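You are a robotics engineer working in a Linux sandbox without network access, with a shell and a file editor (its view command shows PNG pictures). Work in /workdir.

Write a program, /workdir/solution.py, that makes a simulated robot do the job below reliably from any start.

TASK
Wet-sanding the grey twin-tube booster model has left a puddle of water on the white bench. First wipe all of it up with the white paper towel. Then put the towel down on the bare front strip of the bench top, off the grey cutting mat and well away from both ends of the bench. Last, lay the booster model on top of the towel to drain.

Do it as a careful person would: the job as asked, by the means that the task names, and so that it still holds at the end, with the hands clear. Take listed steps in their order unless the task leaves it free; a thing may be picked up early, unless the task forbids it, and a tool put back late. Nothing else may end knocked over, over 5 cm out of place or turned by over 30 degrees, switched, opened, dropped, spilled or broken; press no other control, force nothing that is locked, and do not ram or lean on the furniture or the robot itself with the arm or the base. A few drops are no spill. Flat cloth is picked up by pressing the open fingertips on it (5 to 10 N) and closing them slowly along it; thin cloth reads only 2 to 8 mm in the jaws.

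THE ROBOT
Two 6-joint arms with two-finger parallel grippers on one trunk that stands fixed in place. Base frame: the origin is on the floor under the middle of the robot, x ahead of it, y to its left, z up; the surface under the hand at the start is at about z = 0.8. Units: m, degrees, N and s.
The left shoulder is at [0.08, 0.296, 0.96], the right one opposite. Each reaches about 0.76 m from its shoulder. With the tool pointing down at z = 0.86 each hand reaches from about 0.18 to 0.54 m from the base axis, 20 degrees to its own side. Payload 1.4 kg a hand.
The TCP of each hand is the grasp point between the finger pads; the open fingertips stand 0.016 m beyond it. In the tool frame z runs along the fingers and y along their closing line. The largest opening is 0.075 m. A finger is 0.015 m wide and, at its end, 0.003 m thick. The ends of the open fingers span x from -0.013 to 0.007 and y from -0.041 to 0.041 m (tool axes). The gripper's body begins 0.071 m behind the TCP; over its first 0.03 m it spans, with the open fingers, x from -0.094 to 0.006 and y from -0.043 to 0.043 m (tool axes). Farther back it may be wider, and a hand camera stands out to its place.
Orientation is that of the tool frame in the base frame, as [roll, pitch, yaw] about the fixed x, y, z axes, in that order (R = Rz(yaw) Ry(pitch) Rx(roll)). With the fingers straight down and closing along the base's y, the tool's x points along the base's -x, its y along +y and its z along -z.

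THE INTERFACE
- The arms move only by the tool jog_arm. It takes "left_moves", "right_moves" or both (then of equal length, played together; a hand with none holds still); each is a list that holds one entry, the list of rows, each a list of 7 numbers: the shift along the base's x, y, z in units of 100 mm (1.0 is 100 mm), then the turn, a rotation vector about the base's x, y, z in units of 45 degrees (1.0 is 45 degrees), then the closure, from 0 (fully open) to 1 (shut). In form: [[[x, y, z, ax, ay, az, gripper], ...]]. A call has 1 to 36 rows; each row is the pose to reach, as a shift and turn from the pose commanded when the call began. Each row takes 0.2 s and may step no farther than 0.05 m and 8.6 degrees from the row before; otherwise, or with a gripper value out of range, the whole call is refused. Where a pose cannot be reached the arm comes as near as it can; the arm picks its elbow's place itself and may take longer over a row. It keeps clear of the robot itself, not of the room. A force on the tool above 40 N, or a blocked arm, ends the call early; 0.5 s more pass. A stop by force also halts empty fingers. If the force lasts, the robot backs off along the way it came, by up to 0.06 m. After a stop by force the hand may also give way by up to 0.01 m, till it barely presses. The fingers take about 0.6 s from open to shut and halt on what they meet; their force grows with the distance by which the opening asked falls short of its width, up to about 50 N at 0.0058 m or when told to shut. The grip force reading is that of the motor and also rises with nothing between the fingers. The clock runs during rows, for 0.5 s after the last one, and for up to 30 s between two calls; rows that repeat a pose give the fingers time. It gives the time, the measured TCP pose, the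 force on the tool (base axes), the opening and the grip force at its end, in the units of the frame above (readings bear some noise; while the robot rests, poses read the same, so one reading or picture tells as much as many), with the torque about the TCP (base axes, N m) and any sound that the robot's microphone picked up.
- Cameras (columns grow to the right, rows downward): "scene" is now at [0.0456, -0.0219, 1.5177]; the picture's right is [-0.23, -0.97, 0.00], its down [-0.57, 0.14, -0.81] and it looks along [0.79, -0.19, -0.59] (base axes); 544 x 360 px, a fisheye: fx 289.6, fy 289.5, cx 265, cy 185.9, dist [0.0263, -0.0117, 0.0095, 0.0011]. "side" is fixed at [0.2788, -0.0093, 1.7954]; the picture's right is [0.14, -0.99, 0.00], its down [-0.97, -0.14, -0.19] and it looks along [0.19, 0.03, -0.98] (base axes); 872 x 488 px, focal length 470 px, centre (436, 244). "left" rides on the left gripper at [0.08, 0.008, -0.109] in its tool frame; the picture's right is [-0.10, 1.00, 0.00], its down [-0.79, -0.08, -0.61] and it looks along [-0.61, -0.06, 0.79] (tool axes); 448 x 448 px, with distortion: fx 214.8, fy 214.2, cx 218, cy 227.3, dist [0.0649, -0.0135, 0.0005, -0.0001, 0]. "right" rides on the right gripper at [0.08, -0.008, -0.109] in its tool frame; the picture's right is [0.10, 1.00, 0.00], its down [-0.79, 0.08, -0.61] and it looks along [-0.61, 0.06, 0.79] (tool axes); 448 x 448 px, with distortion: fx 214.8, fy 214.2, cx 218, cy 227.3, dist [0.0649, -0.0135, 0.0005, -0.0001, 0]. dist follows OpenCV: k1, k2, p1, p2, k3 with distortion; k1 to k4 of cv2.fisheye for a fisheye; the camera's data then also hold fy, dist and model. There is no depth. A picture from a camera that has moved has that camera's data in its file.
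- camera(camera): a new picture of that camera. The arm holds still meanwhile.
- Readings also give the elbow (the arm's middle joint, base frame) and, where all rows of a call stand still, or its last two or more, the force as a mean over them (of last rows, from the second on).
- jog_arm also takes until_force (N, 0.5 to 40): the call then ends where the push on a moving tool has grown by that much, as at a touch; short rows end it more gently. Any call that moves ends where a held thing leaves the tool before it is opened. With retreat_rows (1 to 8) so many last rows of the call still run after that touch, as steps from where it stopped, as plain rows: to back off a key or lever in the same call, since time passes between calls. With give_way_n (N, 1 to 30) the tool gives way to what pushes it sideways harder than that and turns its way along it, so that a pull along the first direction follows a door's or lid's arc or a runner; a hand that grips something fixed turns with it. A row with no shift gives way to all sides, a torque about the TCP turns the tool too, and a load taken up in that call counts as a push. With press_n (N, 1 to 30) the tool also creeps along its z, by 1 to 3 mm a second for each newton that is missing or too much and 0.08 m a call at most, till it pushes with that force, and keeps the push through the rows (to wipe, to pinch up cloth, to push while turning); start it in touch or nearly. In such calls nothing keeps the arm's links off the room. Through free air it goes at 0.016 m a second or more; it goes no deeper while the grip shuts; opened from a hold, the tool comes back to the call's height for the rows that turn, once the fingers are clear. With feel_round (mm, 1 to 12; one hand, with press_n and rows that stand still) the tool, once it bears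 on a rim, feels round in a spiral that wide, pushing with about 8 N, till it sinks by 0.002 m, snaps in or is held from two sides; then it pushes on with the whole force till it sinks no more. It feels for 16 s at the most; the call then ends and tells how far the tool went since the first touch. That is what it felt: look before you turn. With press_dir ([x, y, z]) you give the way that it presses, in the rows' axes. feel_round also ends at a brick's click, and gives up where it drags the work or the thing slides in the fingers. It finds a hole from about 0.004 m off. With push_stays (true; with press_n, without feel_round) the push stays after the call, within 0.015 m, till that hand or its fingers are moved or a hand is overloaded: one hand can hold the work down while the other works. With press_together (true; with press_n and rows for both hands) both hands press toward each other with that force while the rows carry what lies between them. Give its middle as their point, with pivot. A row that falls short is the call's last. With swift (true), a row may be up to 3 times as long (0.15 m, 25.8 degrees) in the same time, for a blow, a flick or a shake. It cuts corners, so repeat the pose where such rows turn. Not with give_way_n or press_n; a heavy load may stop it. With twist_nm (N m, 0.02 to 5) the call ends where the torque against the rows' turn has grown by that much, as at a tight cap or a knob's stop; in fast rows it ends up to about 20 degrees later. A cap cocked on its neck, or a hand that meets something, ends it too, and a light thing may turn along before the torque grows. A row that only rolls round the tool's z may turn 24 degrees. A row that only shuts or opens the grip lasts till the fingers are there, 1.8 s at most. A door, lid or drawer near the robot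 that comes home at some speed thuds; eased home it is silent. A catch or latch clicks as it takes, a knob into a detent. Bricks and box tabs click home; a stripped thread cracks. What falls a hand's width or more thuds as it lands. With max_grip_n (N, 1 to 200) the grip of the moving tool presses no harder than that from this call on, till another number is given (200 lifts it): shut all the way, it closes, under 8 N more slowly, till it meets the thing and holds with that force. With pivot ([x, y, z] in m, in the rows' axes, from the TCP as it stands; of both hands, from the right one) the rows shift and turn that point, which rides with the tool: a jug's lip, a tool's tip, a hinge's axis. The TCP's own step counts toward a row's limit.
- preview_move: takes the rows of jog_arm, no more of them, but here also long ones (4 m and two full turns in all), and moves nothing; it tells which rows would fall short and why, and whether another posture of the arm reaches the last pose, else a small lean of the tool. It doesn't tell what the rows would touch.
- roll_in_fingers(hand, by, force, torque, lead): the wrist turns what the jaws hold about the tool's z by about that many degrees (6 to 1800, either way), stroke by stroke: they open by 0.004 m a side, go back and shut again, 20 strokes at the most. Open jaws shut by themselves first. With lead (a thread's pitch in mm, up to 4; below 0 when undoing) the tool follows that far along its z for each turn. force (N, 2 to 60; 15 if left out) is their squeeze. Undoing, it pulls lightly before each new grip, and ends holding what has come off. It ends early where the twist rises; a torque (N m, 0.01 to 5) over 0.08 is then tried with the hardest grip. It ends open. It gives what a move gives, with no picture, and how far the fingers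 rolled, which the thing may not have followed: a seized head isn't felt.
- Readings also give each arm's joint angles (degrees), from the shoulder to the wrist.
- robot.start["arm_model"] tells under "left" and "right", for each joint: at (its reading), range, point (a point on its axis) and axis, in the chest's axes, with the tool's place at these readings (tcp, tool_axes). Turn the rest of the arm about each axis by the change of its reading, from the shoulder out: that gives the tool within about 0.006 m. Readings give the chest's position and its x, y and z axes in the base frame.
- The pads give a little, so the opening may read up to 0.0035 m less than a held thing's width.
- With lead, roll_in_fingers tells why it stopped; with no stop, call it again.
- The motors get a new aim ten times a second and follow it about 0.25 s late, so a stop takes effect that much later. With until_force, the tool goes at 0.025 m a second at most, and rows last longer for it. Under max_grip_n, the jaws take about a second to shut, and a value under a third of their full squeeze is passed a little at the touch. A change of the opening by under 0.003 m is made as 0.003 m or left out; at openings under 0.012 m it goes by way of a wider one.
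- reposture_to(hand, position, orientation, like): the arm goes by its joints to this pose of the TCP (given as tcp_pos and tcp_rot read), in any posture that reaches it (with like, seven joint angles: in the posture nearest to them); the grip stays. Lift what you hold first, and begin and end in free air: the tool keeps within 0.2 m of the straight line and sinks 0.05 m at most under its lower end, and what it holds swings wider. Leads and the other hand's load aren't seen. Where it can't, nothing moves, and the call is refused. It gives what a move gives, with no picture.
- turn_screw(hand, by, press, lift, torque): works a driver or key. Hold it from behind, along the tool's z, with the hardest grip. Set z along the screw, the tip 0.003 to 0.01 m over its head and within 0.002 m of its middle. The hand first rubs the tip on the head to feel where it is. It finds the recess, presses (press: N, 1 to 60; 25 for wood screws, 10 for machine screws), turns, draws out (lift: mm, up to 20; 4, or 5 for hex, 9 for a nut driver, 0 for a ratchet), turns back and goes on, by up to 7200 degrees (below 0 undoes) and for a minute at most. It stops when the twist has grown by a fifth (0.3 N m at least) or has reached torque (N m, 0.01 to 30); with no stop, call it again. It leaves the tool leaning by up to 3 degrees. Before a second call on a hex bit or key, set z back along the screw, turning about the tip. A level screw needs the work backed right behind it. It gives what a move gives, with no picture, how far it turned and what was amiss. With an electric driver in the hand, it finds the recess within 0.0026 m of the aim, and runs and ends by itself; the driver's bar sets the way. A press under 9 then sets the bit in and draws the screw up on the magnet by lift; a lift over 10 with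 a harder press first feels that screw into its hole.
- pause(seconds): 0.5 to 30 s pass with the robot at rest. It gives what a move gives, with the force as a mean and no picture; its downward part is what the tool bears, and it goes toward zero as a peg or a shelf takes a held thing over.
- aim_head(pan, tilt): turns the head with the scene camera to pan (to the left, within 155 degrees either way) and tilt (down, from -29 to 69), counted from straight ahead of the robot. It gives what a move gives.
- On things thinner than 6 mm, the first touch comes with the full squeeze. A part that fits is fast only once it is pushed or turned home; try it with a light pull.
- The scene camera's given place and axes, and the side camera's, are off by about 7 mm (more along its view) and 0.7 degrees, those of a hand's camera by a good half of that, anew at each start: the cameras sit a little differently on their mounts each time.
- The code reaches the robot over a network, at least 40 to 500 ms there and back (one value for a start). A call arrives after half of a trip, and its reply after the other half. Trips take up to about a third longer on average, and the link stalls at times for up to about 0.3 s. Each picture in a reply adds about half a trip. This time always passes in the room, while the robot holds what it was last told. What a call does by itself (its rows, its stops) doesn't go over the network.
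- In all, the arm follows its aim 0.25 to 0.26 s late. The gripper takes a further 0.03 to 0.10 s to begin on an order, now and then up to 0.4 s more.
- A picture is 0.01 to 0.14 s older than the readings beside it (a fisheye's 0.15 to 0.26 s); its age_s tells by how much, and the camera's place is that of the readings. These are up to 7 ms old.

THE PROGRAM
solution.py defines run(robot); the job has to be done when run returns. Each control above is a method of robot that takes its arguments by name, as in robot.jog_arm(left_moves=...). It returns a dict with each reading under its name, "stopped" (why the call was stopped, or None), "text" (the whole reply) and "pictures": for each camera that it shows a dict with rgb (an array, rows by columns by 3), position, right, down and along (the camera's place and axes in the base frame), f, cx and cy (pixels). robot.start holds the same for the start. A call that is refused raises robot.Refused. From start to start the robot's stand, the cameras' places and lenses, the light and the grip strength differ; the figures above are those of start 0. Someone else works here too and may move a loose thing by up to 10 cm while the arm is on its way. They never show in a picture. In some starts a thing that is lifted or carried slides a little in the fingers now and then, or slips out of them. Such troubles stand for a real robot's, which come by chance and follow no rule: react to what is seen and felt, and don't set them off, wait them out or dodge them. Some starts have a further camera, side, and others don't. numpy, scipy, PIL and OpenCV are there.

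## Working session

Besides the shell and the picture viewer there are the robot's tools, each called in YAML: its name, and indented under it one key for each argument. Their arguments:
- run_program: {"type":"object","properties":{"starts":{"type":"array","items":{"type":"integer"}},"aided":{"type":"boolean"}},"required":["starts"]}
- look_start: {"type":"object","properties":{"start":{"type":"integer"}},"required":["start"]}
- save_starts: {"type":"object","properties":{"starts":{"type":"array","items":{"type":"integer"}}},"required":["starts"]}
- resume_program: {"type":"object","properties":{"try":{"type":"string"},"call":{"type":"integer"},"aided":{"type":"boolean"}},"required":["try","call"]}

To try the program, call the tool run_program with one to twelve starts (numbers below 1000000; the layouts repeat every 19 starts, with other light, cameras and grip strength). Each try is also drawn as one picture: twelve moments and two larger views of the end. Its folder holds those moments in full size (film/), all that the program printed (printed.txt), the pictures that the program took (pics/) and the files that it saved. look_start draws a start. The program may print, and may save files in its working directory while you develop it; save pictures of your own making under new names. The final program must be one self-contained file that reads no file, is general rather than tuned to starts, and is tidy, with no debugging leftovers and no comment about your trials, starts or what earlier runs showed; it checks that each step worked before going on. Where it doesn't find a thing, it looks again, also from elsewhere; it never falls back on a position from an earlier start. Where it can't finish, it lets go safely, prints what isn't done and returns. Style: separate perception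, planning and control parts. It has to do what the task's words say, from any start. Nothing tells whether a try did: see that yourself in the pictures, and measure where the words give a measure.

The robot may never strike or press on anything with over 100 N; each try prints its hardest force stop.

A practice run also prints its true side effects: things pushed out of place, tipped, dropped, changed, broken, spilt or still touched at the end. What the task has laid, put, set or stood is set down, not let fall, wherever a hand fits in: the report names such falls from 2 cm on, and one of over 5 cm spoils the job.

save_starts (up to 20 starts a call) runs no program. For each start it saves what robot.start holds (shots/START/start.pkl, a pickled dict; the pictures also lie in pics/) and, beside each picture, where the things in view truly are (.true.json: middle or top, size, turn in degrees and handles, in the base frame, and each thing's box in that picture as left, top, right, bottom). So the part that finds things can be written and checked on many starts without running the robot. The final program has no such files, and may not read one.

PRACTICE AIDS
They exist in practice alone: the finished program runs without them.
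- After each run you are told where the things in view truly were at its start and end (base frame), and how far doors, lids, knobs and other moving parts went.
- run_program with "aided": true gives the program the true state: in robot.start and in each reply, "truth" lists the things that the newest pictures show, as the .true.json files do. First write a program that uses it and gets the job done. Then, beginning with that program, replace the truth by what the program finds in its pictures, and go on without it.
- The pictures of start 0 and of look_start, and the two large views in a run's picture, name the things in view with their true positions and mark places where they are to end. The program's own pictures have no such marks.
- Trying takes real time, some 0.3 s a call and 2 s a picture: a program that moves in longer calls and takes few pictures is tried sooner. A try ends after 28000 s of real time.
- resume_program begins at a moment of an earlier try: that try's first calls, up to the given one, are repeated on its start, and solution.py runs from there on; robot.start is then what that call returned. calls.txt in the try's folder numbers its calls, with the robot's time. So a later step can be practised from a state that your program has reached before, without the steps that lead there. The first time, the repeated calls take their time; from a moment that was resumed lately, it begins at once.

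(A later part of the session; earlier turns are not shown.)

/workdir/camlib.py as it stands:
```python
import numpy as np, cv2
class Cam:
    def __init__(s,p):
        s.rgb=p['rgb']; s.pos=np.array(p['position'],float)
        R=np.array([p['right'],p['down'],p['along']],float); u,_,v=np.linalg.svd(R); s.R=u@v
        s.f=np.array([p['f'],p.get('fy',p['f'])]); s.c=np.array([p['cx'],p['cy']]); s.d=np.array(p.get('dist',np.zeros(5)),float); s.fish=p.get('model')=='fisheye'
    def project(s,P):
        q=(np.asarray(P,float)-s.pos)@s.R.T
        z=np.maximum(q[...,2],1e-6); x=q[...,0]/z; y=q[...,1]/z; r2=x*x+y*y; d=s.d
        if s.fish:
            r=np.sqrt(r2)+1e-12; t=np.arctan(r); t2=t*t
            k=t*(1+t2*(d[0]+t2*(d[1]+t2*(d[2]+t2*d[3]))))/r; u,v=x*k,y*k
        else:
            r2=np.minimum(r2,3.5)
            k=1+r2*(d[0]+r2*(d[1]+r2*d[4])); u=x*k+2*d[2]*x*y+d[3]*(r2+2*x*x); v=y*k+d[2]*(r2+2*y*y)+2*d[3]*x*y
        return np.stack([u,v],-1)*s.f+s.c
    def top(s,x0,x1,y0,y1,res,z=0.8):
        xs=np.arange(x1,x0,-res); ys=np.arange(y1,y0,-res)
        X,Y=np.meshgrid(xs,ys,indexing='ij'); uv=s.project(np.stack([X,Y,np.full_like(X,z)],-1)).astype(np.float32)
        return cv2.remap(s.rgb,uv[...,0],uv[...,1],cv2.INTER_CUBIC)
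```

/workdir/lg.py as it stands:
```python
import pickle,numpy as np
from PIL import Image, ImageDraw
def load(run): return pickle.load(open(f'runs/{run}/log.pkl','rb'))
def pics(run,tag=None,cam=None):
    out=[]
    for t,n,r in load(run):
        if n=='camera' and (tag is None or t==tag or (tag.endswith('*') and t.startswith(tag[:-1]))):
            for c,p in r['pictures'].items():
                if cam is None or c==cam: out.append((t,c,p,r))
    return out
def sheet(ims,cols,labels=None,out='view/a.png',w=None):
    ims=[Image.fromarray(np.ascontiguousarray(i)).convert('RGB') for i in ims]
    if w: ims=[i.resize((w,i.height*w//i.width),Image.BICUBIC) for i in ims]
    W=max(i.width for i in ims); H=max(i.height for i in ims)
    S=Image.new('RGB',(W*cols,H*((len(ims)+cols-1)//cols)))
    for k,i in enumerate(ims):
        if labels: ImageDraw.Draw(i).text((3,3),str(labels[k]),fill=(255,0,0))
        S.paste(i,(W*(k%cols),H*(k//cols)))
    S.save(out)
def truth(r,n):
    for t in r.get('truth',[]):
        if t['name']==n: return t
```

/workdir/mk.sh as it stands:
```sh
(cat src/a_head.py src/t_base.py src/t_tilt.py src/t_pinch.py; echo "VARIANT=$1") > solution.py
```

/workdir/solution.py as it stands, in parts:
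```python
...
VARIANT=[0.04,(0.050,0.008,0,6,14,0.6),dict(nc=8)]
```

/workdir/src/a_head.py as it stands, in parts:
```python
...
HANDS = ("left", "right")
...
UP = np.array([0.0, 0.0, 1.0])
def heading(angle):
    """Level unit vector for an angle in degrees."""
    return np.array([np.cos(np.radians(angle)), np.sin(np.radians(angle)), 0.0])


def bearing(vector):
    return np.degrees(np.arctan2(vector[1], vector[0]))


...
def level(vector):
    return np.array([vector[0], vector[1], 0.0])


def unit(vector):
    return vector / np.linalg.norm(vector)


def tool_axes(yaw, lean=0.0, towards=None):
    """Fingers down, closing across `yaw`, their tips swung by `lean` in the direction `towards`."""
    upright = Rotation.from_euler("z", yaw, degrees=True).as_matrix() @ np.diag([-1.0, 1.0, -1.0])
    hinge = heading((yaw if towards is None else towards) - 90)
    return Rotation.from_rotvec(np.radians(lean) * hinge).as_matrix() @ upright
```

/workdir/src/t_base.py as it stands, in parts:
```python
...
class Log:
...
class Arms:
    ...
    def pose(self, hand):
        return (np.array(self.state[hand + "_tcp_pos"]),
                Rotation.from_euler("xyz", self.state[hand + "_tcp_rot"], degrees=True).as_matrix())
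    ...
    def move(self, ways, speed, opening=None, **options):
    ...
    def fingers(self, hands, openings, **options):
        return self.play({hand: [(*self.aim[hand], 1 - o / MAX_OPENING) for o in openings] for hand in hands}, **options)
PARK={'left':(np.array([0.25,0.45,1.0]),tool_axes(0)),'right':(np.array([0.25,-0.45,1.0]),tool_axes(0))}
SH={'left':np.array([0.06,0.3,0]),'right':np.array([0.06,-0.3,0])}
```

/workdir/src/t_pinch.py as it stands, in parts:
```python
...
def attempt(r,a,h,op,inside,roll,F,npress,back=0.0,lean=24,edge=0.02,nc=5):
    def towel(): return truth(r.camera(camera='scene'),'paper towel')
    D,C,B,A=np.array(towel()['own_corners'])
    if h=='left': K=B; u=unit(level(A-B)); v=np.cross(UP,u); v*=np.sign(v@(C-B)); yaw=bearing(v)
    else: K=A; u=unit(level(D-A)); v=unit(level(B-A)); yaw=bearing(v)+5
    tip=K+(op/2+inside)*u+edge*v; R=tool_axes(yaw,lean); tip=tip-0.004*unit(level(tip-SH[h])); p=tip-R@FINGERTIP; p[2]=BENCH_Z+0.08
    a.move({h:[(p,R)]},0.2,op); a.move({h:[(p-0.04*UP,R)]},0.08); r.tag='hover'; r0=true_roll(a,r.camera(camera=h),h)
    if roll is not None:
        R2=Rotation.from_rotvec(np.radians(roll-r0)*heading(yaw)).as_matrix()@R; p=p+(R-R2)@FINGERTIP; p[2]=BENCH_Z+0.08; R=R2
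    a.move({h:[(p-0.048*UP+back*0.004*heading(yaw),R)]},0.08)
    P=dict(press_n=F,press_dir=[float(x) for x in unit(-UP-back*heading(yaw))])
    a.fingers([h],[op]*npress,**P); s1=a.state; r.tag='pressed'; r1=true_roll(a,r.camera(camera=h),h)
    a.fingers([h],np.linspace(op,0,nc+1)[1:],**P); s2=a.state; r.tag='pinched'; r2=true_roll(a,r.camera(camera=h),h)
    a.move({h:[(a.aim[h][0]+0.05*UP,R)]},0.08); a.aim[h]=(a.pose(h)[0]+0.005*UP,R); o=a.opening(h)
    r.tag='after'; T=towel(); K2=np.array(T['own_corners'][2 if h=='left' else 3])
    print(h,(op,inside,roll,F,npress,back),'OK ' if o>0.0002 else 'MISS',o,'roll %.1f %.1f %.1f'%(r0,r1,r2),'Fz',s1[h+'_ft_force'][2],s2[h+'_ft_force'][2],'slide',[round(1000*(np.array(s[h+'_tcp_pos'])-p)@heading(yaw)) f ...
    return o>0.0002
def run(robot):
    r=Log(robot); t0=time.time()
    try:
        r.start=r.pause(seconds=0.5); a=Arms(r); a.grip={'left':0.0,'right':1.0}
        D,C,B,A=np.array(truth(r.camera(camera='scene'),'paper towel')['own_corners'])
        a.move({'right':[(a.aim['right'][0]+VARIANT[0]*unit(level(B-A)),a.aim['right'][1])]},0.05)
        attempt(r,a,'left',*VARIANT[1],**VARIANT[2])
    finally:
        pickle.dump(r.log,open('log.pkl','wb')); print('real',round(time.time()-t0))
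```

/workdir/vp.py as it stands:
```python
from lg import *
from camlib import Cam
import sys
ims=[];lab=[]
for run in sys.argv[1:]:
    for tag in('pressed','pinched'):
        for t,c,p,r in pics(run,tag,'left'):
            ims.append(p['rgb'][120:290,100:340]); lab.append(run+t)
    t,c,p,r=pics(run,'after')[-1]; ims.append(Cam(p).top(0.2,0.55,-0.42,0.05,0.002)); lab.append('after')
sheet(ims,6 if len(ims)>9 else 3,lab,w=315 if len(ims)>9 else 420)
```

resume_program:
  try: "021_start26"
  call: 14
  aided: true

```text
start 26: the program ran to its end; ended at 50 s after 14 calls; force stops 0; side effects: paper towel is still touched; paper towel was laid on the spill, not wiped over it; picture: runs/023_start26/film.png
truly, at the start (base frame, m): paper towel middle [0.61, -0.16, 0.802], its own corners [[0.475, -0.246, 0.803], [0.754, -0.229, 0.803], [0.745, -0.074, 0.802], [0.466, -0.091, 0.803]], 100% lying open; bench front top [0.345, -0.05, 0.8], turned -90.0 degrees; twin booster model middle [0.603, 0.046, 0.818], turned -126.0 degrees; display base middle [0.58, -0.325, 0.81], turned -90.0 degrees; unpainted model wing middle [0.55, 0.375, 0.802], turned -95.0 degrees; black clamp handle middle [0.625, 0.305, 0.807], turned to -0.0 degrees (shut 0.0, open 40.0); spring clamp middle [0.637, 0.317, 0.807], turned -52.0 degrees; stirring stick middle [0.515, 0.47, 0.801], turned -87.0 degrees; curled sandpaper middle [0.66, 0.023, 0.804], its own corners [[0.66, 0.052, 0.802], [0.634, 0.012, 0.802], [0.661, -0.006, 0.802], [0.687, 0.035, 0.802]], 100% lying open; cutting mat middle [0.672, 0.001, 0.801], turned -90.0 degrees; flat sandpaper middle [0.656, 0.301, 0.8], its own corners [[0.629, 0.316, 0.8], [0.651, 0.271, 0.8], [0.682, 0.286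, 0.8], [0.66, 0.331, 0.8]], 100% lying open
truly, at the end (base frame, m): paper towel middle [0.397, -0.211, 0.804], its own corners [[0.341, -0.358, 0.805], [0.547, -0.169, 0.803], [0.436, -0.092, 0.807], [0.278, -0.273, 0.81]], 81% lying open; bench front top [0.345, -0.05, 0.8], turned -90.0 degrees; twin booster model middle [0.603, 0.046, 0.818], turned -126.0 degrees; curled sandpaper middle [0.66, 0.023, 0.804], its own corners [[0.66, 0.052, 0.802], [0.634, 0.012, 0.802], [0.661, -0.006, 0.802], [0.687, 0.035, 0.802]], 100% lying open; cutting mat middle [0.672, 0.001, 0.801], turned -90.0 degrees; display base middle [0.58, -0.325, 0.81], turned -90.0 degrees; water cup middle [0.767, -0.01, 0.821], turned -90.0 degrees; wide brush middle [0.593, -0.417, 0.804], turned 1.0 degrees; round brush middle [0.601, -0.444, 0.804], turned 4.0 degrees; fine brush middle [0.61, -0.477, 0.804], turned 7.0 degrees; booth fan switch middle [0.604, -0.536, 0.831], turned to -13.0 degrees (shut -13.0, open 13.0); booth light switch middle [0.604, -0.564, 0.831], turned to -13.0 degrees (shut -13.0, open 13.0); primer jar middle [0.778, 0.186, 0.83], turned -73.0 degrees; black clamp handle middle [0.625, 0.305, 0.807], turned to -0.0 degrees (shut 0.0, open 40.0); primer jar lid middle [0.778, 0.186, 0.853], turned -73.0 degrees
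truly, parts that move: black clamp handle turns from 0 (shut) to 40 (open) degrees: -0 at the start, -0 to -0 on the way, -0 at the end; booth fan switch turns from -13 (shut) to 13 (open) degrees: -13 at the start, -13 to -13 on the way, -13 at the end; shaker switch turns from -13 (shut) to 13 (open) degrees: -13 at the start, -13 to -13 on the way, -13 at the end; booth light switch turns from -13 (shut) to 13 (open) degrees: -13 at the start, -13 to -13 on the way, -13 at the end; vice jaw slides from 0 (shut) to 80 (open) mm: 0 at the start, 0 to 0 on the way, 0 at the end; vice screw bar turns from 0 (shut) to 200 (open) degrees: 0 at the start, 0 to 0 on the way, 0 at the end
left (0.05, 0.008, 0, 6, 14, 0.6) OK  0.0012 roll 1.7 -2.4 -1.4 Fz 6.1 7.7 slide [0, 2] dt 4.4 dK [-37.   2.   7.] 0.81
real 78
```

resume_program:
  try: "021_start33"
  call: 14
  aided: true

```text
start 33: the program ran to its end; ended at 38 s after 14 calls; force stops 0; side effects: paper towel is still touched; paper towel was laid on the spill, not wiped over it; picture: runs/024_start33/film.png
truly, at the start (base frame, m): paper towel middle [0.61, -0.11, 0.802], its own corners [[0.475, -0.196, 0.803], [0.754, -0.179, 0.803], [0.745, -0.024, 0.802], [0.466, -0.041, 0.803]], 100% lying open; bench front top [0.345, 0.0, 0.8], turned -90.0 degrees; twin booster model middle [0.603, 0.097, 0.818], turned -126.0 degrees; unpainted model wing middle [0.55, 0.425, 0.802], turned -95.0 degrees; curled sandpaper middle [0.66, 0.073, 0.804], its own corners [[0.66, 0.102, 0.802], [0.634, 0.062, 0.802], [0.661, 0.045, 0.802], [0.687, 0.085, 0.802]], 100% lying open; display base middle [0.58, -0.275, 0.81], turned -90.0 degrees; black clamp handle middle [0.625, 0.355, 0.807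], turned to -0.0 degrees (shut 0.0, open 40.0); cutting mat middle [0.672, 0.051, 0.801], turned -90.0 degrees; spring clamp middle [0.637, 0.367, 0.807], turned -52.0 degrees
truly, at the end (base frame, m): paper towel middle [0.401, -0.159, 0.806], its own corners [[0.349, -0.305, 0.804], [0.544, -0.106, 0.803], [0.435, -0.049, 0.8], [0.285, -0.22, 0.813]], 73% lying open; bench front top [0.345, 0.0, 0.8], turned -90.0 degrees; twin booster model middle [0.603, 0.097, 0.818], turned -126.0 degrees; curled sandpaper middle [0.66, 0.073, 0.804], its own corners [[0.66, 0.102, 0.802], [0.634, 0.062, 0.802], [0.661, 0.045, 0.802], [0.687, 0.085, 0.802]], 100% lying open; cutting mat middle [0.672, 0.051, 0.801], turned -90.0 degrees; display base middle [0.58, -0.275, 0.81], turned -90.0 degrees; wide brush middle [0.593, -0.366, 0.804], turned 1.0 degrees; water cup middle [0.767, 0.04, 0.821], turned -90.0 degrees; round brush middle [0.601, -0.394, 0.804], turned 4.0 degrees; fine brush middle [0.61, -0.427, 0.804], turned 7.0 degrees; booth fan switch middle [0.604, -0.486, 0.831], turned to -13.0 degrees (shut -13.0, open 13.0); booth light switch middle [0.604, -0.514, 0.831], turned to -13.0 degrees (shut -13.0, open 13.0); primer jar middle [0.778, 0.236, 0.83], turned -73.0 degrees; primer jar lid middle [0.778, 0.236, 0.853], turned -73.0 degrees; black clamp handle middle [0.625, 0.355, 0.807], turned to -0.0 degrees (shut 0.0, open 40.0)
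truly, parts that move: black clamp handle turns from 0 (shut) to 40 (open) degrees: -0 at the start, -0 to -0 on the way, -0 at the end; vice jaw slides from 0 (shut) to 80 (open) mm: 0 at the start, 0 to 0 on the way, 0 at the end; vice screw bar turns from 0 (shut) to 200 (open) degrees: 0 at the start, 0 to 0 on the way, 0 at the end; booth fan switch turns from -13 (shut) to 13 (open) degrees: -13 at the start, -13 to -13 on the way, -13 at the end; booth light switch turns from -13 (shut) to 13 (open) degrees: -13 at the start, -13 to -13 on the way, -13 at the end; shaker switch turns from -13 (shut) to 13 (open) degrees: -13 at the start, -13 to -13 on the way, -13 at the end
left (0.05, 0.008, 0, 6, 14, 0.6) OK  0.0017 roll -0.6 -0.1 0.3 Fz 5.7 7.0 slide [0, 3] dt 3.0 dK [-46.   0.   0.] 0.73
real 63
```

resume_program:
  try: "015_start30"
  call: 13
  aided: true

```text
start 30: the program ran to its end; ended at 38 s after 14 calls; force stops 0; side effects: paper towel is still touched; paper towel was laid on the spill, not wiped over it; picture: runs/025_start30/film.png
truly, at the start (base frame, m): paper towel middle [0.61, -0.11, 0.802], its own corners [[0.475, -0.196, 0.803], [0.754, -0.179, 0.803], [0.745, -0.024, 0.802], [0.466, -0.041, 0.803]], 100% lying open; bench front top [0.345, 0.0, 0.8], turned -90.0 degrees; twin booster model middle [0.603, 0.096, 0.818], turned -126.0 degrees; display base middle [0.58, -0.275, 0.81], turned -90.0 degrees; curled sandpaper middle [0.66, 0.073, 0.804], its own corners [[0.66, 0.102, 0.802], [0.634, 0.062, 0.802], [0.661, 0.044, 0.802], [0.687, 0.085, 0.802]], 100% lying open; wide brush middle [0.593, -0.367, 0.804], turned 1.0 degrees; unpainted model wing middle [0.55, 0.425, 0.802], turned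 -95.0 degrees; cutting mat middle [0.672, 0.051, 0.801], turned -90.0 degrees; black clamp handle middle [0.625, 0.355, 0.807], turned to -0.0 degrees (shut 0.0, open 40.0); round brush middle [0.601, -0.394, 0.804], turned 4.0 degrees; spring clamp middle [0.637, 0.367, 0.807], turned -52.0 degrees
truly, at the end (base frame, m): paper towel middle [0.4, -0.168, 0.805], its own corners [[0.343, -0.312, 0.804], [0.542, -0.118, 0.802], [0.436, -0.06, 0.8], [0.281, -0.222, 0.81]], 74% lying open; bench front top [0.345, 0.0, 0.8], turned -90.0 degrees; twin booster model middle [0.603, 0.096, 0.818], turned -126.0 degrees; display base middle [0.58, -0.275, 0.81], turned -90.0 degrees; curled sandpaper middle [0.66, 0.073, 0.804], its own corners [[0.66, 0.102, 0.802], [0.634, 0.062, 0.802], [0.661, 0.044, 0.802], [0.687, 0.085, 0.802]], 100% lying open; cutting mat middle [0.672, 0.051, 0.801], turned -90.0 degrees; wide brush middle [0.593, -0.367, 0.804], turned 1.0 degrees; water cup middle [0.767, 0.04, 0.821], turned -90.0 degrees; round brush middle [0.601, -0.394, 0.804], turned 4.0 degrees; fine brush middle [0.61, -0.427, 0.804], turned 7.0 degrees
truly, parts that move: black clamp handle turns from 0 (shut) to 40 (open) degrees: -0 at the start, -0 to -0 on the way, -0 at the end; shaker switch turns from -13 (shut) to 13 (open) degrees: -13 at the start, -13 to -13 on the way, -13 at the end
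left (0.05, 0.008, 0, 6, 14, 0.6) MISS 0.0 roll -1.9 0.2 -0.3 Fz 5.7 7.6 slide [0, 4] dt 4.1 dK [-43.  -4.   0.] 0.74
real 58
```

```bash
cd /workdir && python - <<'E'
s=open('src/t_pinch.py').read()
s=s.replace("    a.fingers([h],np.linspace(op,0,nc+1)[1:],**P); s2=a.state;","    for o in np.linspace(op,0,nc+1)[1:]:\n        a.fingers([h],[o],**P); r.tag='step'; r.camera(camera=h)\n    s2=a.state;")
open('src/t_pinch2.py','w').write(s)
E
(cat src/a_head.py src/t_base.py src/t_tilt.py src/t_pinch2.py; echo "VARIANT=[0.001,(0.050,0.008,0,5,14,0.6),dict(nc=8)]") > solution.py
```

```text
(no output)
```

resume_program:
  try: "015_start30"
  call: 13
  aided: true

```text
start 30: the program ran to its end; ended at 43 s after 29 calls; force stops 0; side effects: paper towel is still touched; paper towel was laid on the spill, not wiped over it; picture: runs/026_start30/film.png
truly, at the start (base frame, m): paper towel middle [0.61, -0.11, 0.802], its own corners [[0.475, -0.196, 0.803], [0.754, -0.179, 0.803], [0.745, -0.024, 0.802], [0.466, -0.041, 0.803]], 100% lying open; bench front top [0.345, 0.0, 0.8], turned -90.0 degrees; twin booster model middle [0.603, 0.096, 0.818], turned -126.0 degrees; display base middle [0.58, -0.275, 0.81], turned -90.0 degrees; curled sandpaper middle [0.66, 0.073, 0.804], its own corners [[0.66, 0.102, 0.802], [0.634, 0.062, 0.802], [0.661, 0.044, 0.802], [0.687, 0.085, 0.802]], 100% lying open; wide brush middle [0.593, -0.367, 0.804], turned 1.0 degrees; unpainted model wing middle [0.55, 0.425, 0.802], turned -95.0 degrees; cutting mat middle [0.672, 0.051, 0.801], turned -90.0 degrees; black clamp handle middle [0.625, 0.355, 0.807], turned to -0.0 degrees (shut 0.0, open 40.0); round brush middle [0.601, -0.394,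 0.804], turned 4.0 degrees; spring clamp middle [0.637, 0.367, 0.807], turned -52.0 degrees
truly, at the end (base frame, m): paper towel middle [0.372, -0.18, 0.805], its own corners [[0.326, -0.328, 0.804], [0.514, -0.122, 0.813], [0.404, -0.067, 0.801], [0.255, -0.245, 0.811]], 73% lying open; bench front top [0.345, 0.0, 0.8], turned -90.0 degrees; twin booster model middle [0.603, 0.096, 0.818], turned -126.0 degrees; display base middle [0.58, -0.275, 0.81], turned -90.0 degrees; curled sandpaper middle [0.66, 0.073, 0.804], its own corners [[0.66, 0.102, 0.802], [0.634, 0.062, 0.802], [0.661, 0.044, 0.802], [0.687, 0.085, 0.802]], 100% lying open; cutting mat middle [0.672, 0.051, 0.801], turned -90.0 degrees; wide brush middle [0.593, -0.367, 0.804], turned 1.0 degrees; round brush middle [0.601, -0.394, 0.804], turned 4.0 degrees; water cup middle [0.767, 0.04, 0.821], turned -90.0 degrees; fine brush middle [0.61, -0.427, 0.804], turned 7.0 degrees
truly, parts that move: black clamp handle turns from 0 (shut) to 40 (open) degrees: -0 at the start, -0 to -0 on the way, -0 at the end; shaker switch turns from -13 (shut) to 13 (open) degrees: -13 at the start, -13 to -13 on the way, -13 at the end
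left (0.05, 0.008, 0, 5, 14, 0.6) OK  0.0016 roll -2.3 -0.0 -0.2 Fz 7.3 7.7 slide [1, 4] dt 10.0 dK [-40.  -3.   1.] 0.73
real 72
```

```bash
cd /workdir && cat > t.py <<'E'
from lg import *
ims=[];lab=[]
run='026_start30'
for t,c,p,r in pics(run,None,'left'):
    if t in('pressed','step'):
        im=p['rgb'][135:265,130:310].astype(float); im=np.clip((im-90)*2,0,255).astype(np.uint8)
        ims.append(im); lab.append(str(truth(r,'paper towel')['own_corners'][2]))
sheet(ims,3,lab,w=560)
for s in (33,22,26,21,27,23): print([truth(r,'paper towel')['top_z'] for t,c,p,r in pics('021_start%d'%s,None,'right')])
E
python t.py
```

```text
[0.804, 0.808, 0.818]
[0.804, 0.806, 0.819]
[0.804, 0.804, 0.823]
[0.804, 0.803, 0.822]
[0.804, 0.805, 0.816]
[0.804, 0.808, 0.82]
```

View /workdir/view/a.png

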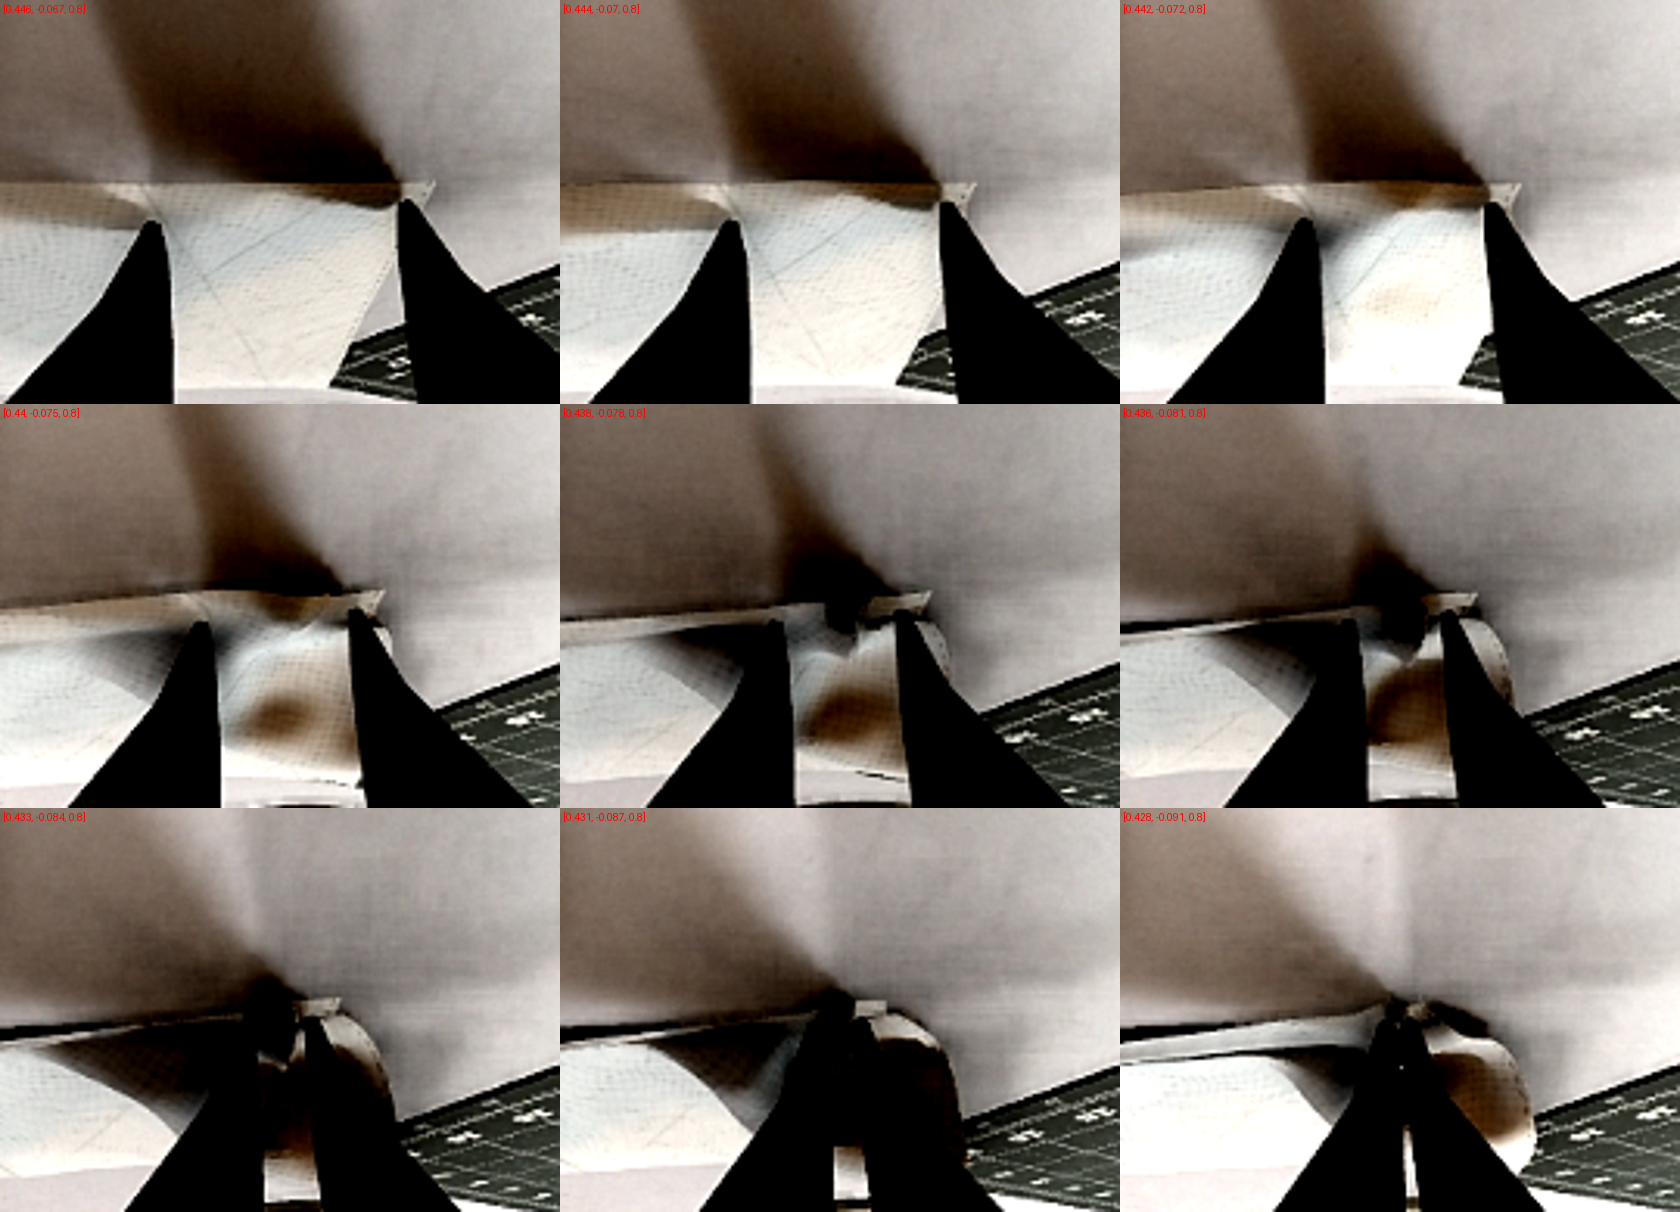

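```bash
cd /workdir && python - <<'E'
s=open('src/t_pinch.py').read()
s=s.replace("if h=='left': K=B; u=unit(level(A-B)); v=np.cross(UP,u); v*=np.sign(v@(C-B)); yaw=bearing(v)","if h=='left': K=B; v=unit(level(A-B)); u=np.cross(UP,v); u*=np.sign(u@(C-B)); yaw=bearing(-v)")
s=s.replace("        a.move({'right':[(a.aim['right'][0]+VARIANT[0]*unit(level(B-A)),a.aim['right'][1])]},0.05)\n","        a.move({'right':[(a.aim['right'][0]+VARIANT[0],tool_axes(62,10,50))]},0.05); r.tag='pushed'; T=truth(r.camera(camera='scene'),'paper towel'); print('B',B,'->',T['own_corners'],T['lies_open'])\n")
s=s.replace("tip=tip-0.004*unit(level(tip-SH[h]));","")
s=s.replace("P=dict(press_n=F,press_dir=[float(x) for x in unit(-UP-back*heading(yaw))])","P=dict(press_n=F,press_dir=[float(x) for x in unit(-UP-back*unit(level(p-SH[h])))])")
open('src/t_pinch.py','w').write(s)
E
sh mk.sh "[[-0.04,0.09,0],(0.046,0.006,0,6,14,0.3),dict(nc=8,lean=0,edge=0.016)]"
```

```text
(no output)
```

resume_program:
  try: "015_start30"
  call: 13
  aided: true

```text
start 30: the program ran to its end; ended at 37 s after 15 calls; force stops 0; side effects: paper towel is still touched; paper towel was laid on the spill, not wiped over it; picture: runs/027_start30/film.png
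truly, at the start (base frame, m): paper towel middle [0.61, -0.11, 0.802], its own corners [[0.475, -0.196, 0.803], [0.754, -0.179, 0.803], [0.745, -0.024, 0.802], [0.466, -0.041, 0.803]], 100% lying open; bench front top [0.345, 0.0, 0.8], turned -90.0 degrees; twin booster model middle [0.603, 0.096, 0.818], turned -126.0 degrees; display base middle [0.58, -0.275, 0.81], turned -90.0 degrees; curled sandpaper middle [0.66, 0.073, 0.804], its own corners [[0.66, 0.102, 0.802], [0.634, 0.062, 0.802], [0.661, 0.044, 0.802], [0.687, 0.085, 0.802]], 100% lying open; wide brush middle [0.593, -0.367, 0.804], turned 1.0 degrees; unpainted model wing middle [0.55, 0.425, 0.802], turned -95.0 degrees; cutting mat middle [0.672, 0.051, 0.801], turned -90.0 degrees; black clamp handle middle [0.625, 0.355, 0.807], turned to -0.0 degrees (shut 0.0, open 40.0); round brush middle [0.601, -0.394, 0.804], turned 4.0 degrees; spring clamp middle [0.637, 0.367, 0.807], turned -52.0 degrees
truly, at the end (base frame, m): paper towel middle [0.334, -0.173, 0.804], its own corners [[0.207, -0.262, 0.804], [0.484, -0.223, 0.801], [0.455, -0.071, 0.8], [0.205, -0.167, 0.814]], 94% lying open; bench front top [0.345, 0.0, 0.8], turned -90.0 degrees; twin booster model middle [0.603, 0.096, 0.818], turned -126.0 degrees; curled sandpaper middle [0.66, 0.073, 0.804], its own corners [[0.66, 0.102, 0.802], [0.634, 0.062, 0.802], [0.661, 0.044, 0.802], [0.687, 0.085, 0.802]], 100% lying open; cutting mat middle [0.672, 0.051, 0.801], turned -90.0 degrees; display base middle [0.58, -0.275, 0.81], turned -90.0 degrees; water cup middle [0.767, 0.04, 0.821], turned -90.0 degrees; wide brush middle [0.593, -0.367, 0.804], turned 1.0 degrees; round brush middle [0.601, -0.394, 0.804], turned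 4.0 degrees; black clamp handle middle [0.625, 0.355, 0.807], turned to -0.0 degrees (shut 0.0, open 40.0); primer jar lid middle [0.778, 0.236, 0.853], turned -73.0 degrees; flat sandpaper middle [0.656, 0.351, 0.8], its own corners [[0.629, 0.366, 0.8], [0.651, 0.321, 0.8], [0.682, 0.336, 0.8], [0.66, 0.381, 0.8]], 100% lying open
truly, parts that move: black clamp handle turns from 0 (shut) to 40 (open) degrees: -0 at the start, -0 to -0 on the way, -0 at the end; shaker switch turns from -13 (shut) to 13 (open) degrees: -13 at the start, -13 to -13 on the way, -13 at the end
B [ 0.444 -0.064  0.8  ] -> [[0.208, -0.264, 0.804], [0.484, -0.223, 0.801], [0.455, -0.071, 0.8], [0.205, -0.168, 0.813]] 0.94
left (0.046, 0.006, 0, 6, 14, 0.3) MISS 0.0 roll -1.8 -1.7 -2.0 Fz -0.8 -1.1 slide [-4, -6] dt 2.4 dK [0. 0. 0.] 0.94
real 51
```

```bash
cd /workdir && sed -i "s/^    t,c,p,r=pics(run,'after')\[-1\]/    for t,c,p,r in pics(run,'pushed'): ims.append(Cam(p).top(0.2,0.55,-0.3,0.17,0.002)); lab.append('pushed')\n    t,c,p,r=pics(run,'after')[-1]/; s/-0.42,0.05/-0.3,0.17/; s/6 if len(ims)>9 else 3/4/; s/w=315 if len(ims)>9 else 420/w=380/" vp.py && python vp.py 027_start30
```

```text
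(no output)
```

View /workdir/view/a.png

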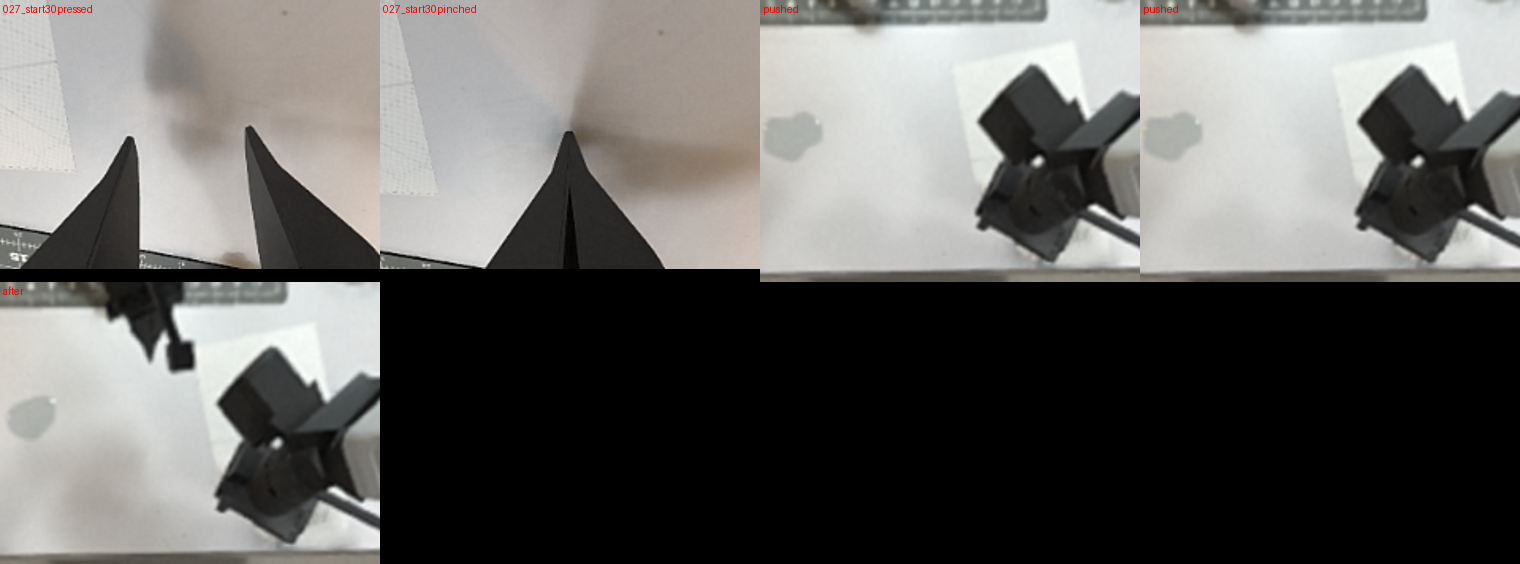

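```bash
cd /workdir && python - <<'E'
s=open('src/t_pinch.py').read()
s=s.replace("yaw=bearing(-v)","yaw=bearing(v)")
s=s[:s.index('def run(robot)')]+'''def run(robot):
    r=Log(robot); t0=time.time()
    try:
        a=Arms(r); a.move({h:[PARK[h]] for h in HANDS},0.22,0.0); a.state=r.aim_head(pan=0,tilt=52)
        if attempt(r,a,'right',*VARIANT[0],lean=20):
            p=a.pose('right')[0]; y=p[1]
            Q=np.array([0.45,y-0.045,0.828])
            way=[(np.array([0.36,y-0.035,0.828]),tool_axes(20,12)),(np.array([0.235,y-0.055,0.828]),tool_axes(28,8))]
            way+=[(Q-0.215*heading(t),tool_axes(t+20,5)) for t in (15,30,45,58,66)]
            a.move({'right':way},0.09); r.tag='pushed'; T=truth(r.camera(camera='scene'),'paper towel'); print(a.pose('right')[0],T['own_corners'],T['lies_open'])
            attempt(r,a,'left',*VARIANT[1],**VARIANT[2])
    finally:
        pickle.dump(r.log,open('log.pkl','wb')); print('real',round(time.time()-t0))
'''
open('src/t_pinch.py','w').write(s)
E
sh mk.sh "[(0.042,0.007,None,6,13,0.5),(0.046,0.006,None,6,13,0.4),dict(nc=8,lean=14,edge=0.018)]"; sed -i 's/-0.3,0.17/-0.42,0.1/g' vp.py
```

```text
(no output)
```

run_program:
  starts: [30,33,22,26]
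  aided: true

```text
start 30: the program ran to its end; ended at 37 s after 26 calls; force stops 0; side effects: paper towel is still touched; paper towel was laid on the spill, not wiped over it; picture: runs/028_start30/film.png
truly, at the start (base frame, m): paper towel middle [0.61, -0.11, 0.802], its own corners [[0.475, -0.196, 0.803], [0.754, -0.179, 0.803], [0.745, -0.024, 0.802], [0.466, -0.041, 0.803]], 100% lying open; bench front top [0.345, 0.0, 0.8], turned -90.0 degrees; twin booster model middle [0.603, 0.096, 0.818], turned -126.0 degrees; display base middle [0.58, -0.275, 0.81], turned -90.0 degrees; curled sandpaper middle [0.66, 0.073, 0.804], its own corners [[0.66, 0.102, 0.802], [0.634, 0.062, 0.802], [0.661, 0.044, 0.802], [0.687, 0.085, 0.802]], 100% lying open; wide brush middle [0.593, -0.367, 0.804], turned 1.0 degrees; unpainted model wing middle [0.55, 0.425, 0.802], turned -95.0 degrees; cutting mat middle [0.672, 0.051, 0.801], turned -90.0 degrees; black clamp handle middle [0.625, 0.355, 0.807], turned to -0.0 degrees (shut 0.0, open 40.0); round brush middle [0.601, -0.394, 0.804], turned 4.0 degrees; spring clamp middle [0.637, 0.367, 0.807], turned -52.0 degrees
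truly, at the end (base frame, m): paper towel middle [0.401, -0.194, 0.807], its own corners [[0.457, -0.34, 0.804], [0.475, -0.062, 0.801], [0.366, -0.048, 0.815], [0.355, -0.318, 0.807]], 72% lying open; bench front top [0.345, 0.0, 0.8], turned -90.0 degrees; twin booster model middle [0.603, 0.096, 0.818], turned -126.0 degrees; display base middle [0.58, -0.275, 0.81], turned -90.0 degrees; wide brush middle [0.593, -0.367, 0.804], turned 1.0 degrees; round brush middle [0.601, -0.394, 0.804], turned 4.0 degrees; fine brush middle [0.61, -0.427, 0.804], turned 7.0 degrees; booth fan switch middle [0.604, -0.486, 0.831], turned to -13.0 degrees (shut -13.0, open 13.0); booth light switch middle [0.604, -0.514, 0.831], turned to -13.0 degrees (shut -13.0, open 13.0); curled sandpaper middle [0.66, 0.073, 0.804], its own corners [[0.66, 0.102, 0.802], [0.634, 0.062, 0.802], [0.661, 0.044, 0.802], [0.687, 0.085, 0.802]], 100% lying open; cutting mat middle [0.672, 0.051, 0.801], turned -90.0 degrees; water cup middle [0.767, 0.04, 0.821], turned -90.0 degrees; rinse jar middle [0.78, -0.4, 0.837], turned -90.0 degrees
truly, parts that move: black clamp handle turns from 0 (shut) to 40 (open) degrees: -0 at the start, -0 to -0 on the way, -0 at the end; vice jaw slides from 0 (shut) to 80 (open) mm: 0 at the start, 0 to 0 on the way, 0 at the end; vice screw bar turns from 0 (shut) to 200 (open) degrees: 0 at the start, 0 to 0 on the way, 0 at the end; booth fan switch turns from -13 (shut) to 13 (open) degrees: -13 at the start, -13 to -13 on the way, -13 at the end; booth light switch turns from -13 (shut) to 13 (open) degrees: -13 at the start, -13 to -13 on the way, -13 at the end
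right (0.042, 0.007, None, 6, 13, 0.5) OK  0.0016 roll 0.1 -0.2 0.4 Fz 6.3 8.8 slide [-4, 1] dt 2.8 dK [ -5. -34.   3.] 0.94
[ 0.3634 -0.3188  0.8333] [[0.454, -0.355, 0.804], [0.505, -0.08, 0.801], [0.352, -0.055, 0.8], [0.353, -0.322, 0.806]] 0.92
left (0.046, 0.006, None, 6, 13, 0.4) OK  0.0016 roll 0.3 0.7 0.9 Fz 6.4 8.0 slide [-3, -2] dt 2.8 dK [14.  7. 15.] 0.72
real 98

start 33: the program ran to its end; ended at 47 s after 26 calls; force stops 0; side effects: paper towel is still touched; paper towel was laid on the spill, not wiped over it; picture: runs/028_start33/film.png
truly, at the start (base frame, m): paper towel middle [0.61, -0.11, 0.802], its own corners [[0.475, -0.196, 0.803], [0.754, -0.179, 0.803], [0.745, -0.024, 0.802], [0.466, -0.041, 0.803]], 100% lying open; bench front top [0.345, 0.0, 0.8], turned -90.0 degrees; twin booster model middle [0.603, 0.097, 0.818], turned -126.0 degrees; unpainted model wing middle [0.55, 0.425, 0.802], turned -95.0 degrees; curled sandpaper middle [0.66, 0.073, 0.804], its own corners [[0.66, 0.102, 0.802], [0.634, 0.062, 0.802], [0.661, 0.045, 0.802], [0.687, 0.085, 0.802]], 100% lying open; display base middle [0.58, -0.275, 0.81], turned -90.0 degrees; black clamp handle middle [0.625, 0.355, 0.807], turned to -0.0 degrees (shut 0.0, open 40.0); cutting mat middle [0.672, 0.051, 0.801], turned -90.0 degrees; spring clamp middle [0.637, 0.367, 0.807], turned -52.0 degrees
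truly, at the end (base frame, m): paper towel middle [0.394, -0.194, 0.807], its own corners [[0.464, -0.333, 0.804], [0.459, -0.054, 0.803], [0.351, -0.054, 0.81], [0.345, -0.318, 0.818]], 72% lying open; bench front top [0.345, 0.0, 0.8], turned -90.0 degrees; twin booster model middle [0.603, 0.097, 0.818], turned -126.0 degrees; display base middle [0.58, -0.275, 0.81], turned -90.0 degrees; wide brush middle [0.593, -0.366, 0.804], turned 1.0 degrees; round brush middle [0.601, -0.394, 0.804], turned 4.0 degrees; fine brush middle [0.61, -0.427, 0.804], turned 7.0 degrees; booth fan switch middle [0.604, -0.486, 0.831], turned to -13.0 degrees (shut -13.0, open 13.0); booth light switch middle [0.604, -0.514, 0.831], turned to -13.0 degrees (shut -13.0, open 13.0); curled sandpaper middle [0.66, 0.073, 0.804], its own corners [[0.66, 0.102, 0.802], [0.634, 0.062, 0.802], [0.661, 0.045, 0.802], [0.687, 0.085, 0.802]], 100% lying open; cutting mat middle [0.672, 0.051, 0.801], turned -90.0 degrees; rinse jar middle [0.78, -0.4, 0.837], turned -90.0 degrees; water cup middle [0.767, 0.04, 0.821], turned -90.0 degrees
truly, parts that move: black clamp handle turns from 0 (shut) to 40 (open) degrees: -0 at the start, -0 to -0 on the way, -0 at the end; vice jaw slides from 0 (shut) to 80 (open) mm: 0 at the start, 0 to 0 on the way, 0 at the end; vice screw bar turns from 0 (shut) to 200 (open) degrees: 0 at the start, 0 to 0 on the way, 0 at the end; booth fan switch turns from -13 (shut) to 13 (open) degrees: -13 at the start, -13 to -13 on the way, -13 at the end; booth light switch turns from -13 (shut) to 13 (open) degrees: -13 at the start, -13 to -13 on the way, -13 at the end; shaker switch turns from -13 (shut) to 13 (open) degrees: -13 at the start, -13 to -13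 on the way, -13 at the end
right (0.042, 0.007, None, 6, 13, 0.5) OK  0.0017 roll -0.0 0.6 0.1 Fz 4.5 8.9 slide [-2, 3] dt 7.5 dK [-13. -23.  12.] 0.97
[ 0.3644 -0.32    0.8349] [[0.465, -0.351, 0.804], [0.49, -0.073, 0.801], [0.335, -0.061, 0.8], [0.345, -0.324, 0.825]] 0.95
left (0.046, 0.006, None, 6, 13, 0.4) OK  0.0017 roll 1.0 0.9 2.0 Fz 6.3 9.1 slide [-3, 1] dt 9.0 dK [16.  7. 10.] 0.72
real 127

start 22: the program ran to its end; ended at 38 s after 26 calls; force stops 0; side effects: paper towel is still touched; paper towel was laid on the spill, not wiped over it; picture: runs/028_start22/film.png
truly, at the start (base frame, m): paper towel middle [0.61, -0.06, 0.802], its own corners [[0.475, -0.146, 0.803], [0.754, -0.129, 0.803], [0.745, 0.026, 0.802], [0.466, 0.009, 0.803]], 100% lying open; bench front top [0.345, 0.05, 0.8], turned -90.0 degrees; twin booster model middle [0.603, 0.147, 0.818], turned -126.0 degrees; display base middle [0.58, -0.225, 0.81], turned -90.0 degrees; curled sandpaper middle [0.66, 0.123, 0.804], its own corners [[0.66, 0.152, 0.802], [0.634, 0.112, 0.802], [0.661, 0.095, 0.802], [0.687, 0.135, 0.802]], 100% lying open
truly, at the end (base frame, m): paper towel middle [0.409, -0.156, 0.803], its own corners [[0.461, -0.306, 0.805], [0.5, -0.03, 0.801], [0.367, -0.011, 0.8], [0.339, -0.284, 0.807]], 92% lying open; bench front top [0.345, 0.05, 0.8], turned -90.0 degrees; twin booster model middle [0.603, 0.147, 0.818], turned -126.0 degrees; display base middle [0.58, -0.225, 0.81], turned -90.0 degrees; wide brush middle [0.593, -0.316, 0.804], turned 1.0 degrees; round brush middle [0.601, -0.344, 0.804], turned 4.0 degrees; fine brush middle [0.61, -0.377, 0.804], turned 7.0 degrees; booth fan switch middle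 [0.604, -0.436, 0.831], turned to -13.0 degrees (shut -13.0, open 13.0); booth light switch middle [0.604, -0.464, 0.831], turned to -13.0 degrees (shut -13.0, open 13.0); curled sandpaper middle [0.66, 0.123, 0.804], its own corners [[0.66, 0.152, 0.802], [0.634, 0.112, 0.802], [0.661, 0.095, 0.802], [0.687, 0.135, 0.802]], 100% lying open; cutting mat middle [0.672, 0.101, 0.801], turned -90.0 degrees; water cup middle [0.767, 0.09, 0.821], turned -90.0 degrees; rinse jar middle [0.78, -0.35, 0.837], turned -90.0 degrees
truly, parts that move: vice jaw slides from 0 (shut) to 80 (open) mm: 0 at the start, 0 to 0 on the way, 0 at the end; vice screw bar turns from 0 (shut) to 200 (open) degrees: 0 at the start, 0 to 0 on the way, 0 at the end; booth light switch turns from -13 (shut) to 13 (open) degrees: -13 at the start, -13 to -13 on the way, -13 at the end; booth fan switch turns from -13 (shut) to 13 (open) degrees: -13 at the start, -13 to -13 on the way, -13 at the end; black clamp handle turns from 0 (shut) to 40 (open) degrees: -0 at the start, -0 to -0 on the way, -0 at the end
right (0.042, 0.007, None, 6, 13, 0.5) OK  0.0014 roll -0.3 -0.1 -0.4 Fz 4.7 8.2 slide [-4, 0] dt 2.8 dK [-15. -14.   3.] 0.99
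[ 0.3633 -0.2734  0.8355] [[0.46, -0.306, 0.804], [0.501, -0.03, 0.801], [0.348, -0.009, 0.8], [0.34, -0.284, 0.806]] 0.97
left (0.046, 0.006, None, 6, 13, 0.4) MISS 0.0 roll 0.9 0.7 2.4 Fz 6.9 7.8 slide [-3, -2] dt 2.5 dK [19. -2.  0.] 0.92
real 91

start 26: the program ran to its end; ended at 42 s after 26 calls; force stops 0; side effects: paper towel is still touched; paper towel was laid on the spill, not wiped over it; picture: runs/028_start26/film.png
truly, at the start (base frame, m): paper towel middle [0.61, -0.16, 0.802], its own corners [[0.475, -0.246, 0.803], [0.754, -0.229, 0.803], [0.745, -0.074, 0.802], [0.466, -0.091, 0.803]], 100% lying open; bench front top [0.345, -0.05, 0.8], turned -90.0 degrees; twin booster model middle [0.603, 0.046, 0.818], turned -126.0 degrees; display base middle [0.58, -0.325, 0.81], turned -90.0 degrees; unpainted model wing middle [0.55, 0.375, 0.802], turned -95.0 degrees; black clamp handle middle [0.625, 0.305, 0.807], turned to -0.0 degrees (shut 0.0, open 40.0); spring clamp middle [0.637, 0.317, 0.807], turned -52.0 degrees; stirring stick middle [0.515, 0.47, 0.801], turned -87.0 degrees; curled sandpaper middle [0.66, 0.023, 0.804], its own corners [[0.66, 0.052, 0.802], [0.634, 0.012, 0.802], [0.661, -0.006, 0.802], [0.687, 0.035, 0.802]], 100% lying open; cutting mat middle [0.672, 0.001, 0.801], turned -90.0 degrees; flat sandpaper middle [0.656, 0.301, 0.8], its own corners [[0.629, 0.316, 0.8], [0.651, 0.271, 0.8], [0.682, 0.286, 0.8], [0.66, 0.331, 0.8]], 100% lying open
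truly, at the end (base frame, m): paper towel middle [0.415, -0.259, 0.803], its own corners [[0.451, -0.412, 0.804], [0.519, -0.141, 0.805], [0.368, -0.108, 0.8], [0.344, -0.377, 0.81]], 94% lying open; bench front top [0.345, -0.05, 0.8], turned -90.0 degrees; twin booster model middle [0.603, 0.046, 0.818], turned -126.0 degrees; display base middle [0.58, -0.325, 0.81], turned -90.0 degrees; wide brush middle [0.593, -0.417, 0.804], turned 1.0 degrees; round brush middle [0.601, -0.444, 0.804], turned 4.0 degrees; fine brush middle [0.61, -0.477, 0.804], turned 7.0 degrees; booth fan switch middle [0.604, -0.536, 0.831], turned to -13.0 degrees (shut -13.0, open 13.0); curled sandpaper middle [0.66, 0.023, 0.804], its own corners [[0.66, 0.052, 0.802], [0.634, 0.012, 0.802], [0.661, -0.006, 0.802], [0.687, 0.035, 0.802]], 100% lying open; cutting mat middle [0.672, 0.001, 0.801], turned -90.0 degrees; booth light switch middle [0.604, -0.564, 0.831], turned to -13.0 degrees (shut -13.0, open 13.0); water cup middle [0.767, -0.01, 0.821], turned -90.0 degrees; rinse jar middle [0.78, -0.45, 0.837], turned -90.0 degrees
truly, parts that move: black clamp handle turns from 0 (shut) to 40 (open) degrees: -0 at the start, -0 to -0 on the way, -0 at the end; booth fan switch turns from -13 (shut) to 13 (open) degrees: -13 at the start, -13 to -13 on the way, -13 at the end; shaker switch turns from -13 (shut) to 13 (open) degrees: -13 at the start, -13 to -13 on the way, -13 at the end; booth light switch turns from -13 (shut) to 13 (open) degrees: -13 at the start, -13 to -13 on the way, -13 at the end; vice jaw slides from 0 (shut) to 80 (open) mm: 0 at the start, 0 to 0 on the way, 0 at the end; vice screw bar turns from 0 (shut) to 200 (open) degrees: 0 at the start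, 0 to 0 on the way, 0 at the end
right (0.042, 0.007, None, 6, 13, 0.5) OK  0.0017 roll 0.1 1.2 0.4 Fz 7.6 9.1 slide [-3, 3] dt 3.5 dK [-12. -23.   9.] 0.95
[ 0.3633 -0.367   0.8316] [[0.45, -0.412, 0.804], [0.519, -0.141, 0.805], [0.368, -0.108, 0.8], [0.343, -0.376, 0.81]] 0.95
left (0.046, 0.006, None, 6, 13, 0.4) MISS 0.0 roll -0.5 -1.1 -0.2 Fz -1.4 1.7 slide [-13, -12] dt 3.1 dK [0. 0. 0.] 0.94
real 102
```

```bash
cd /workdir && python vp.py 028_start30 028_start33 028_start22 028_start26
```

```text
(no output)
```

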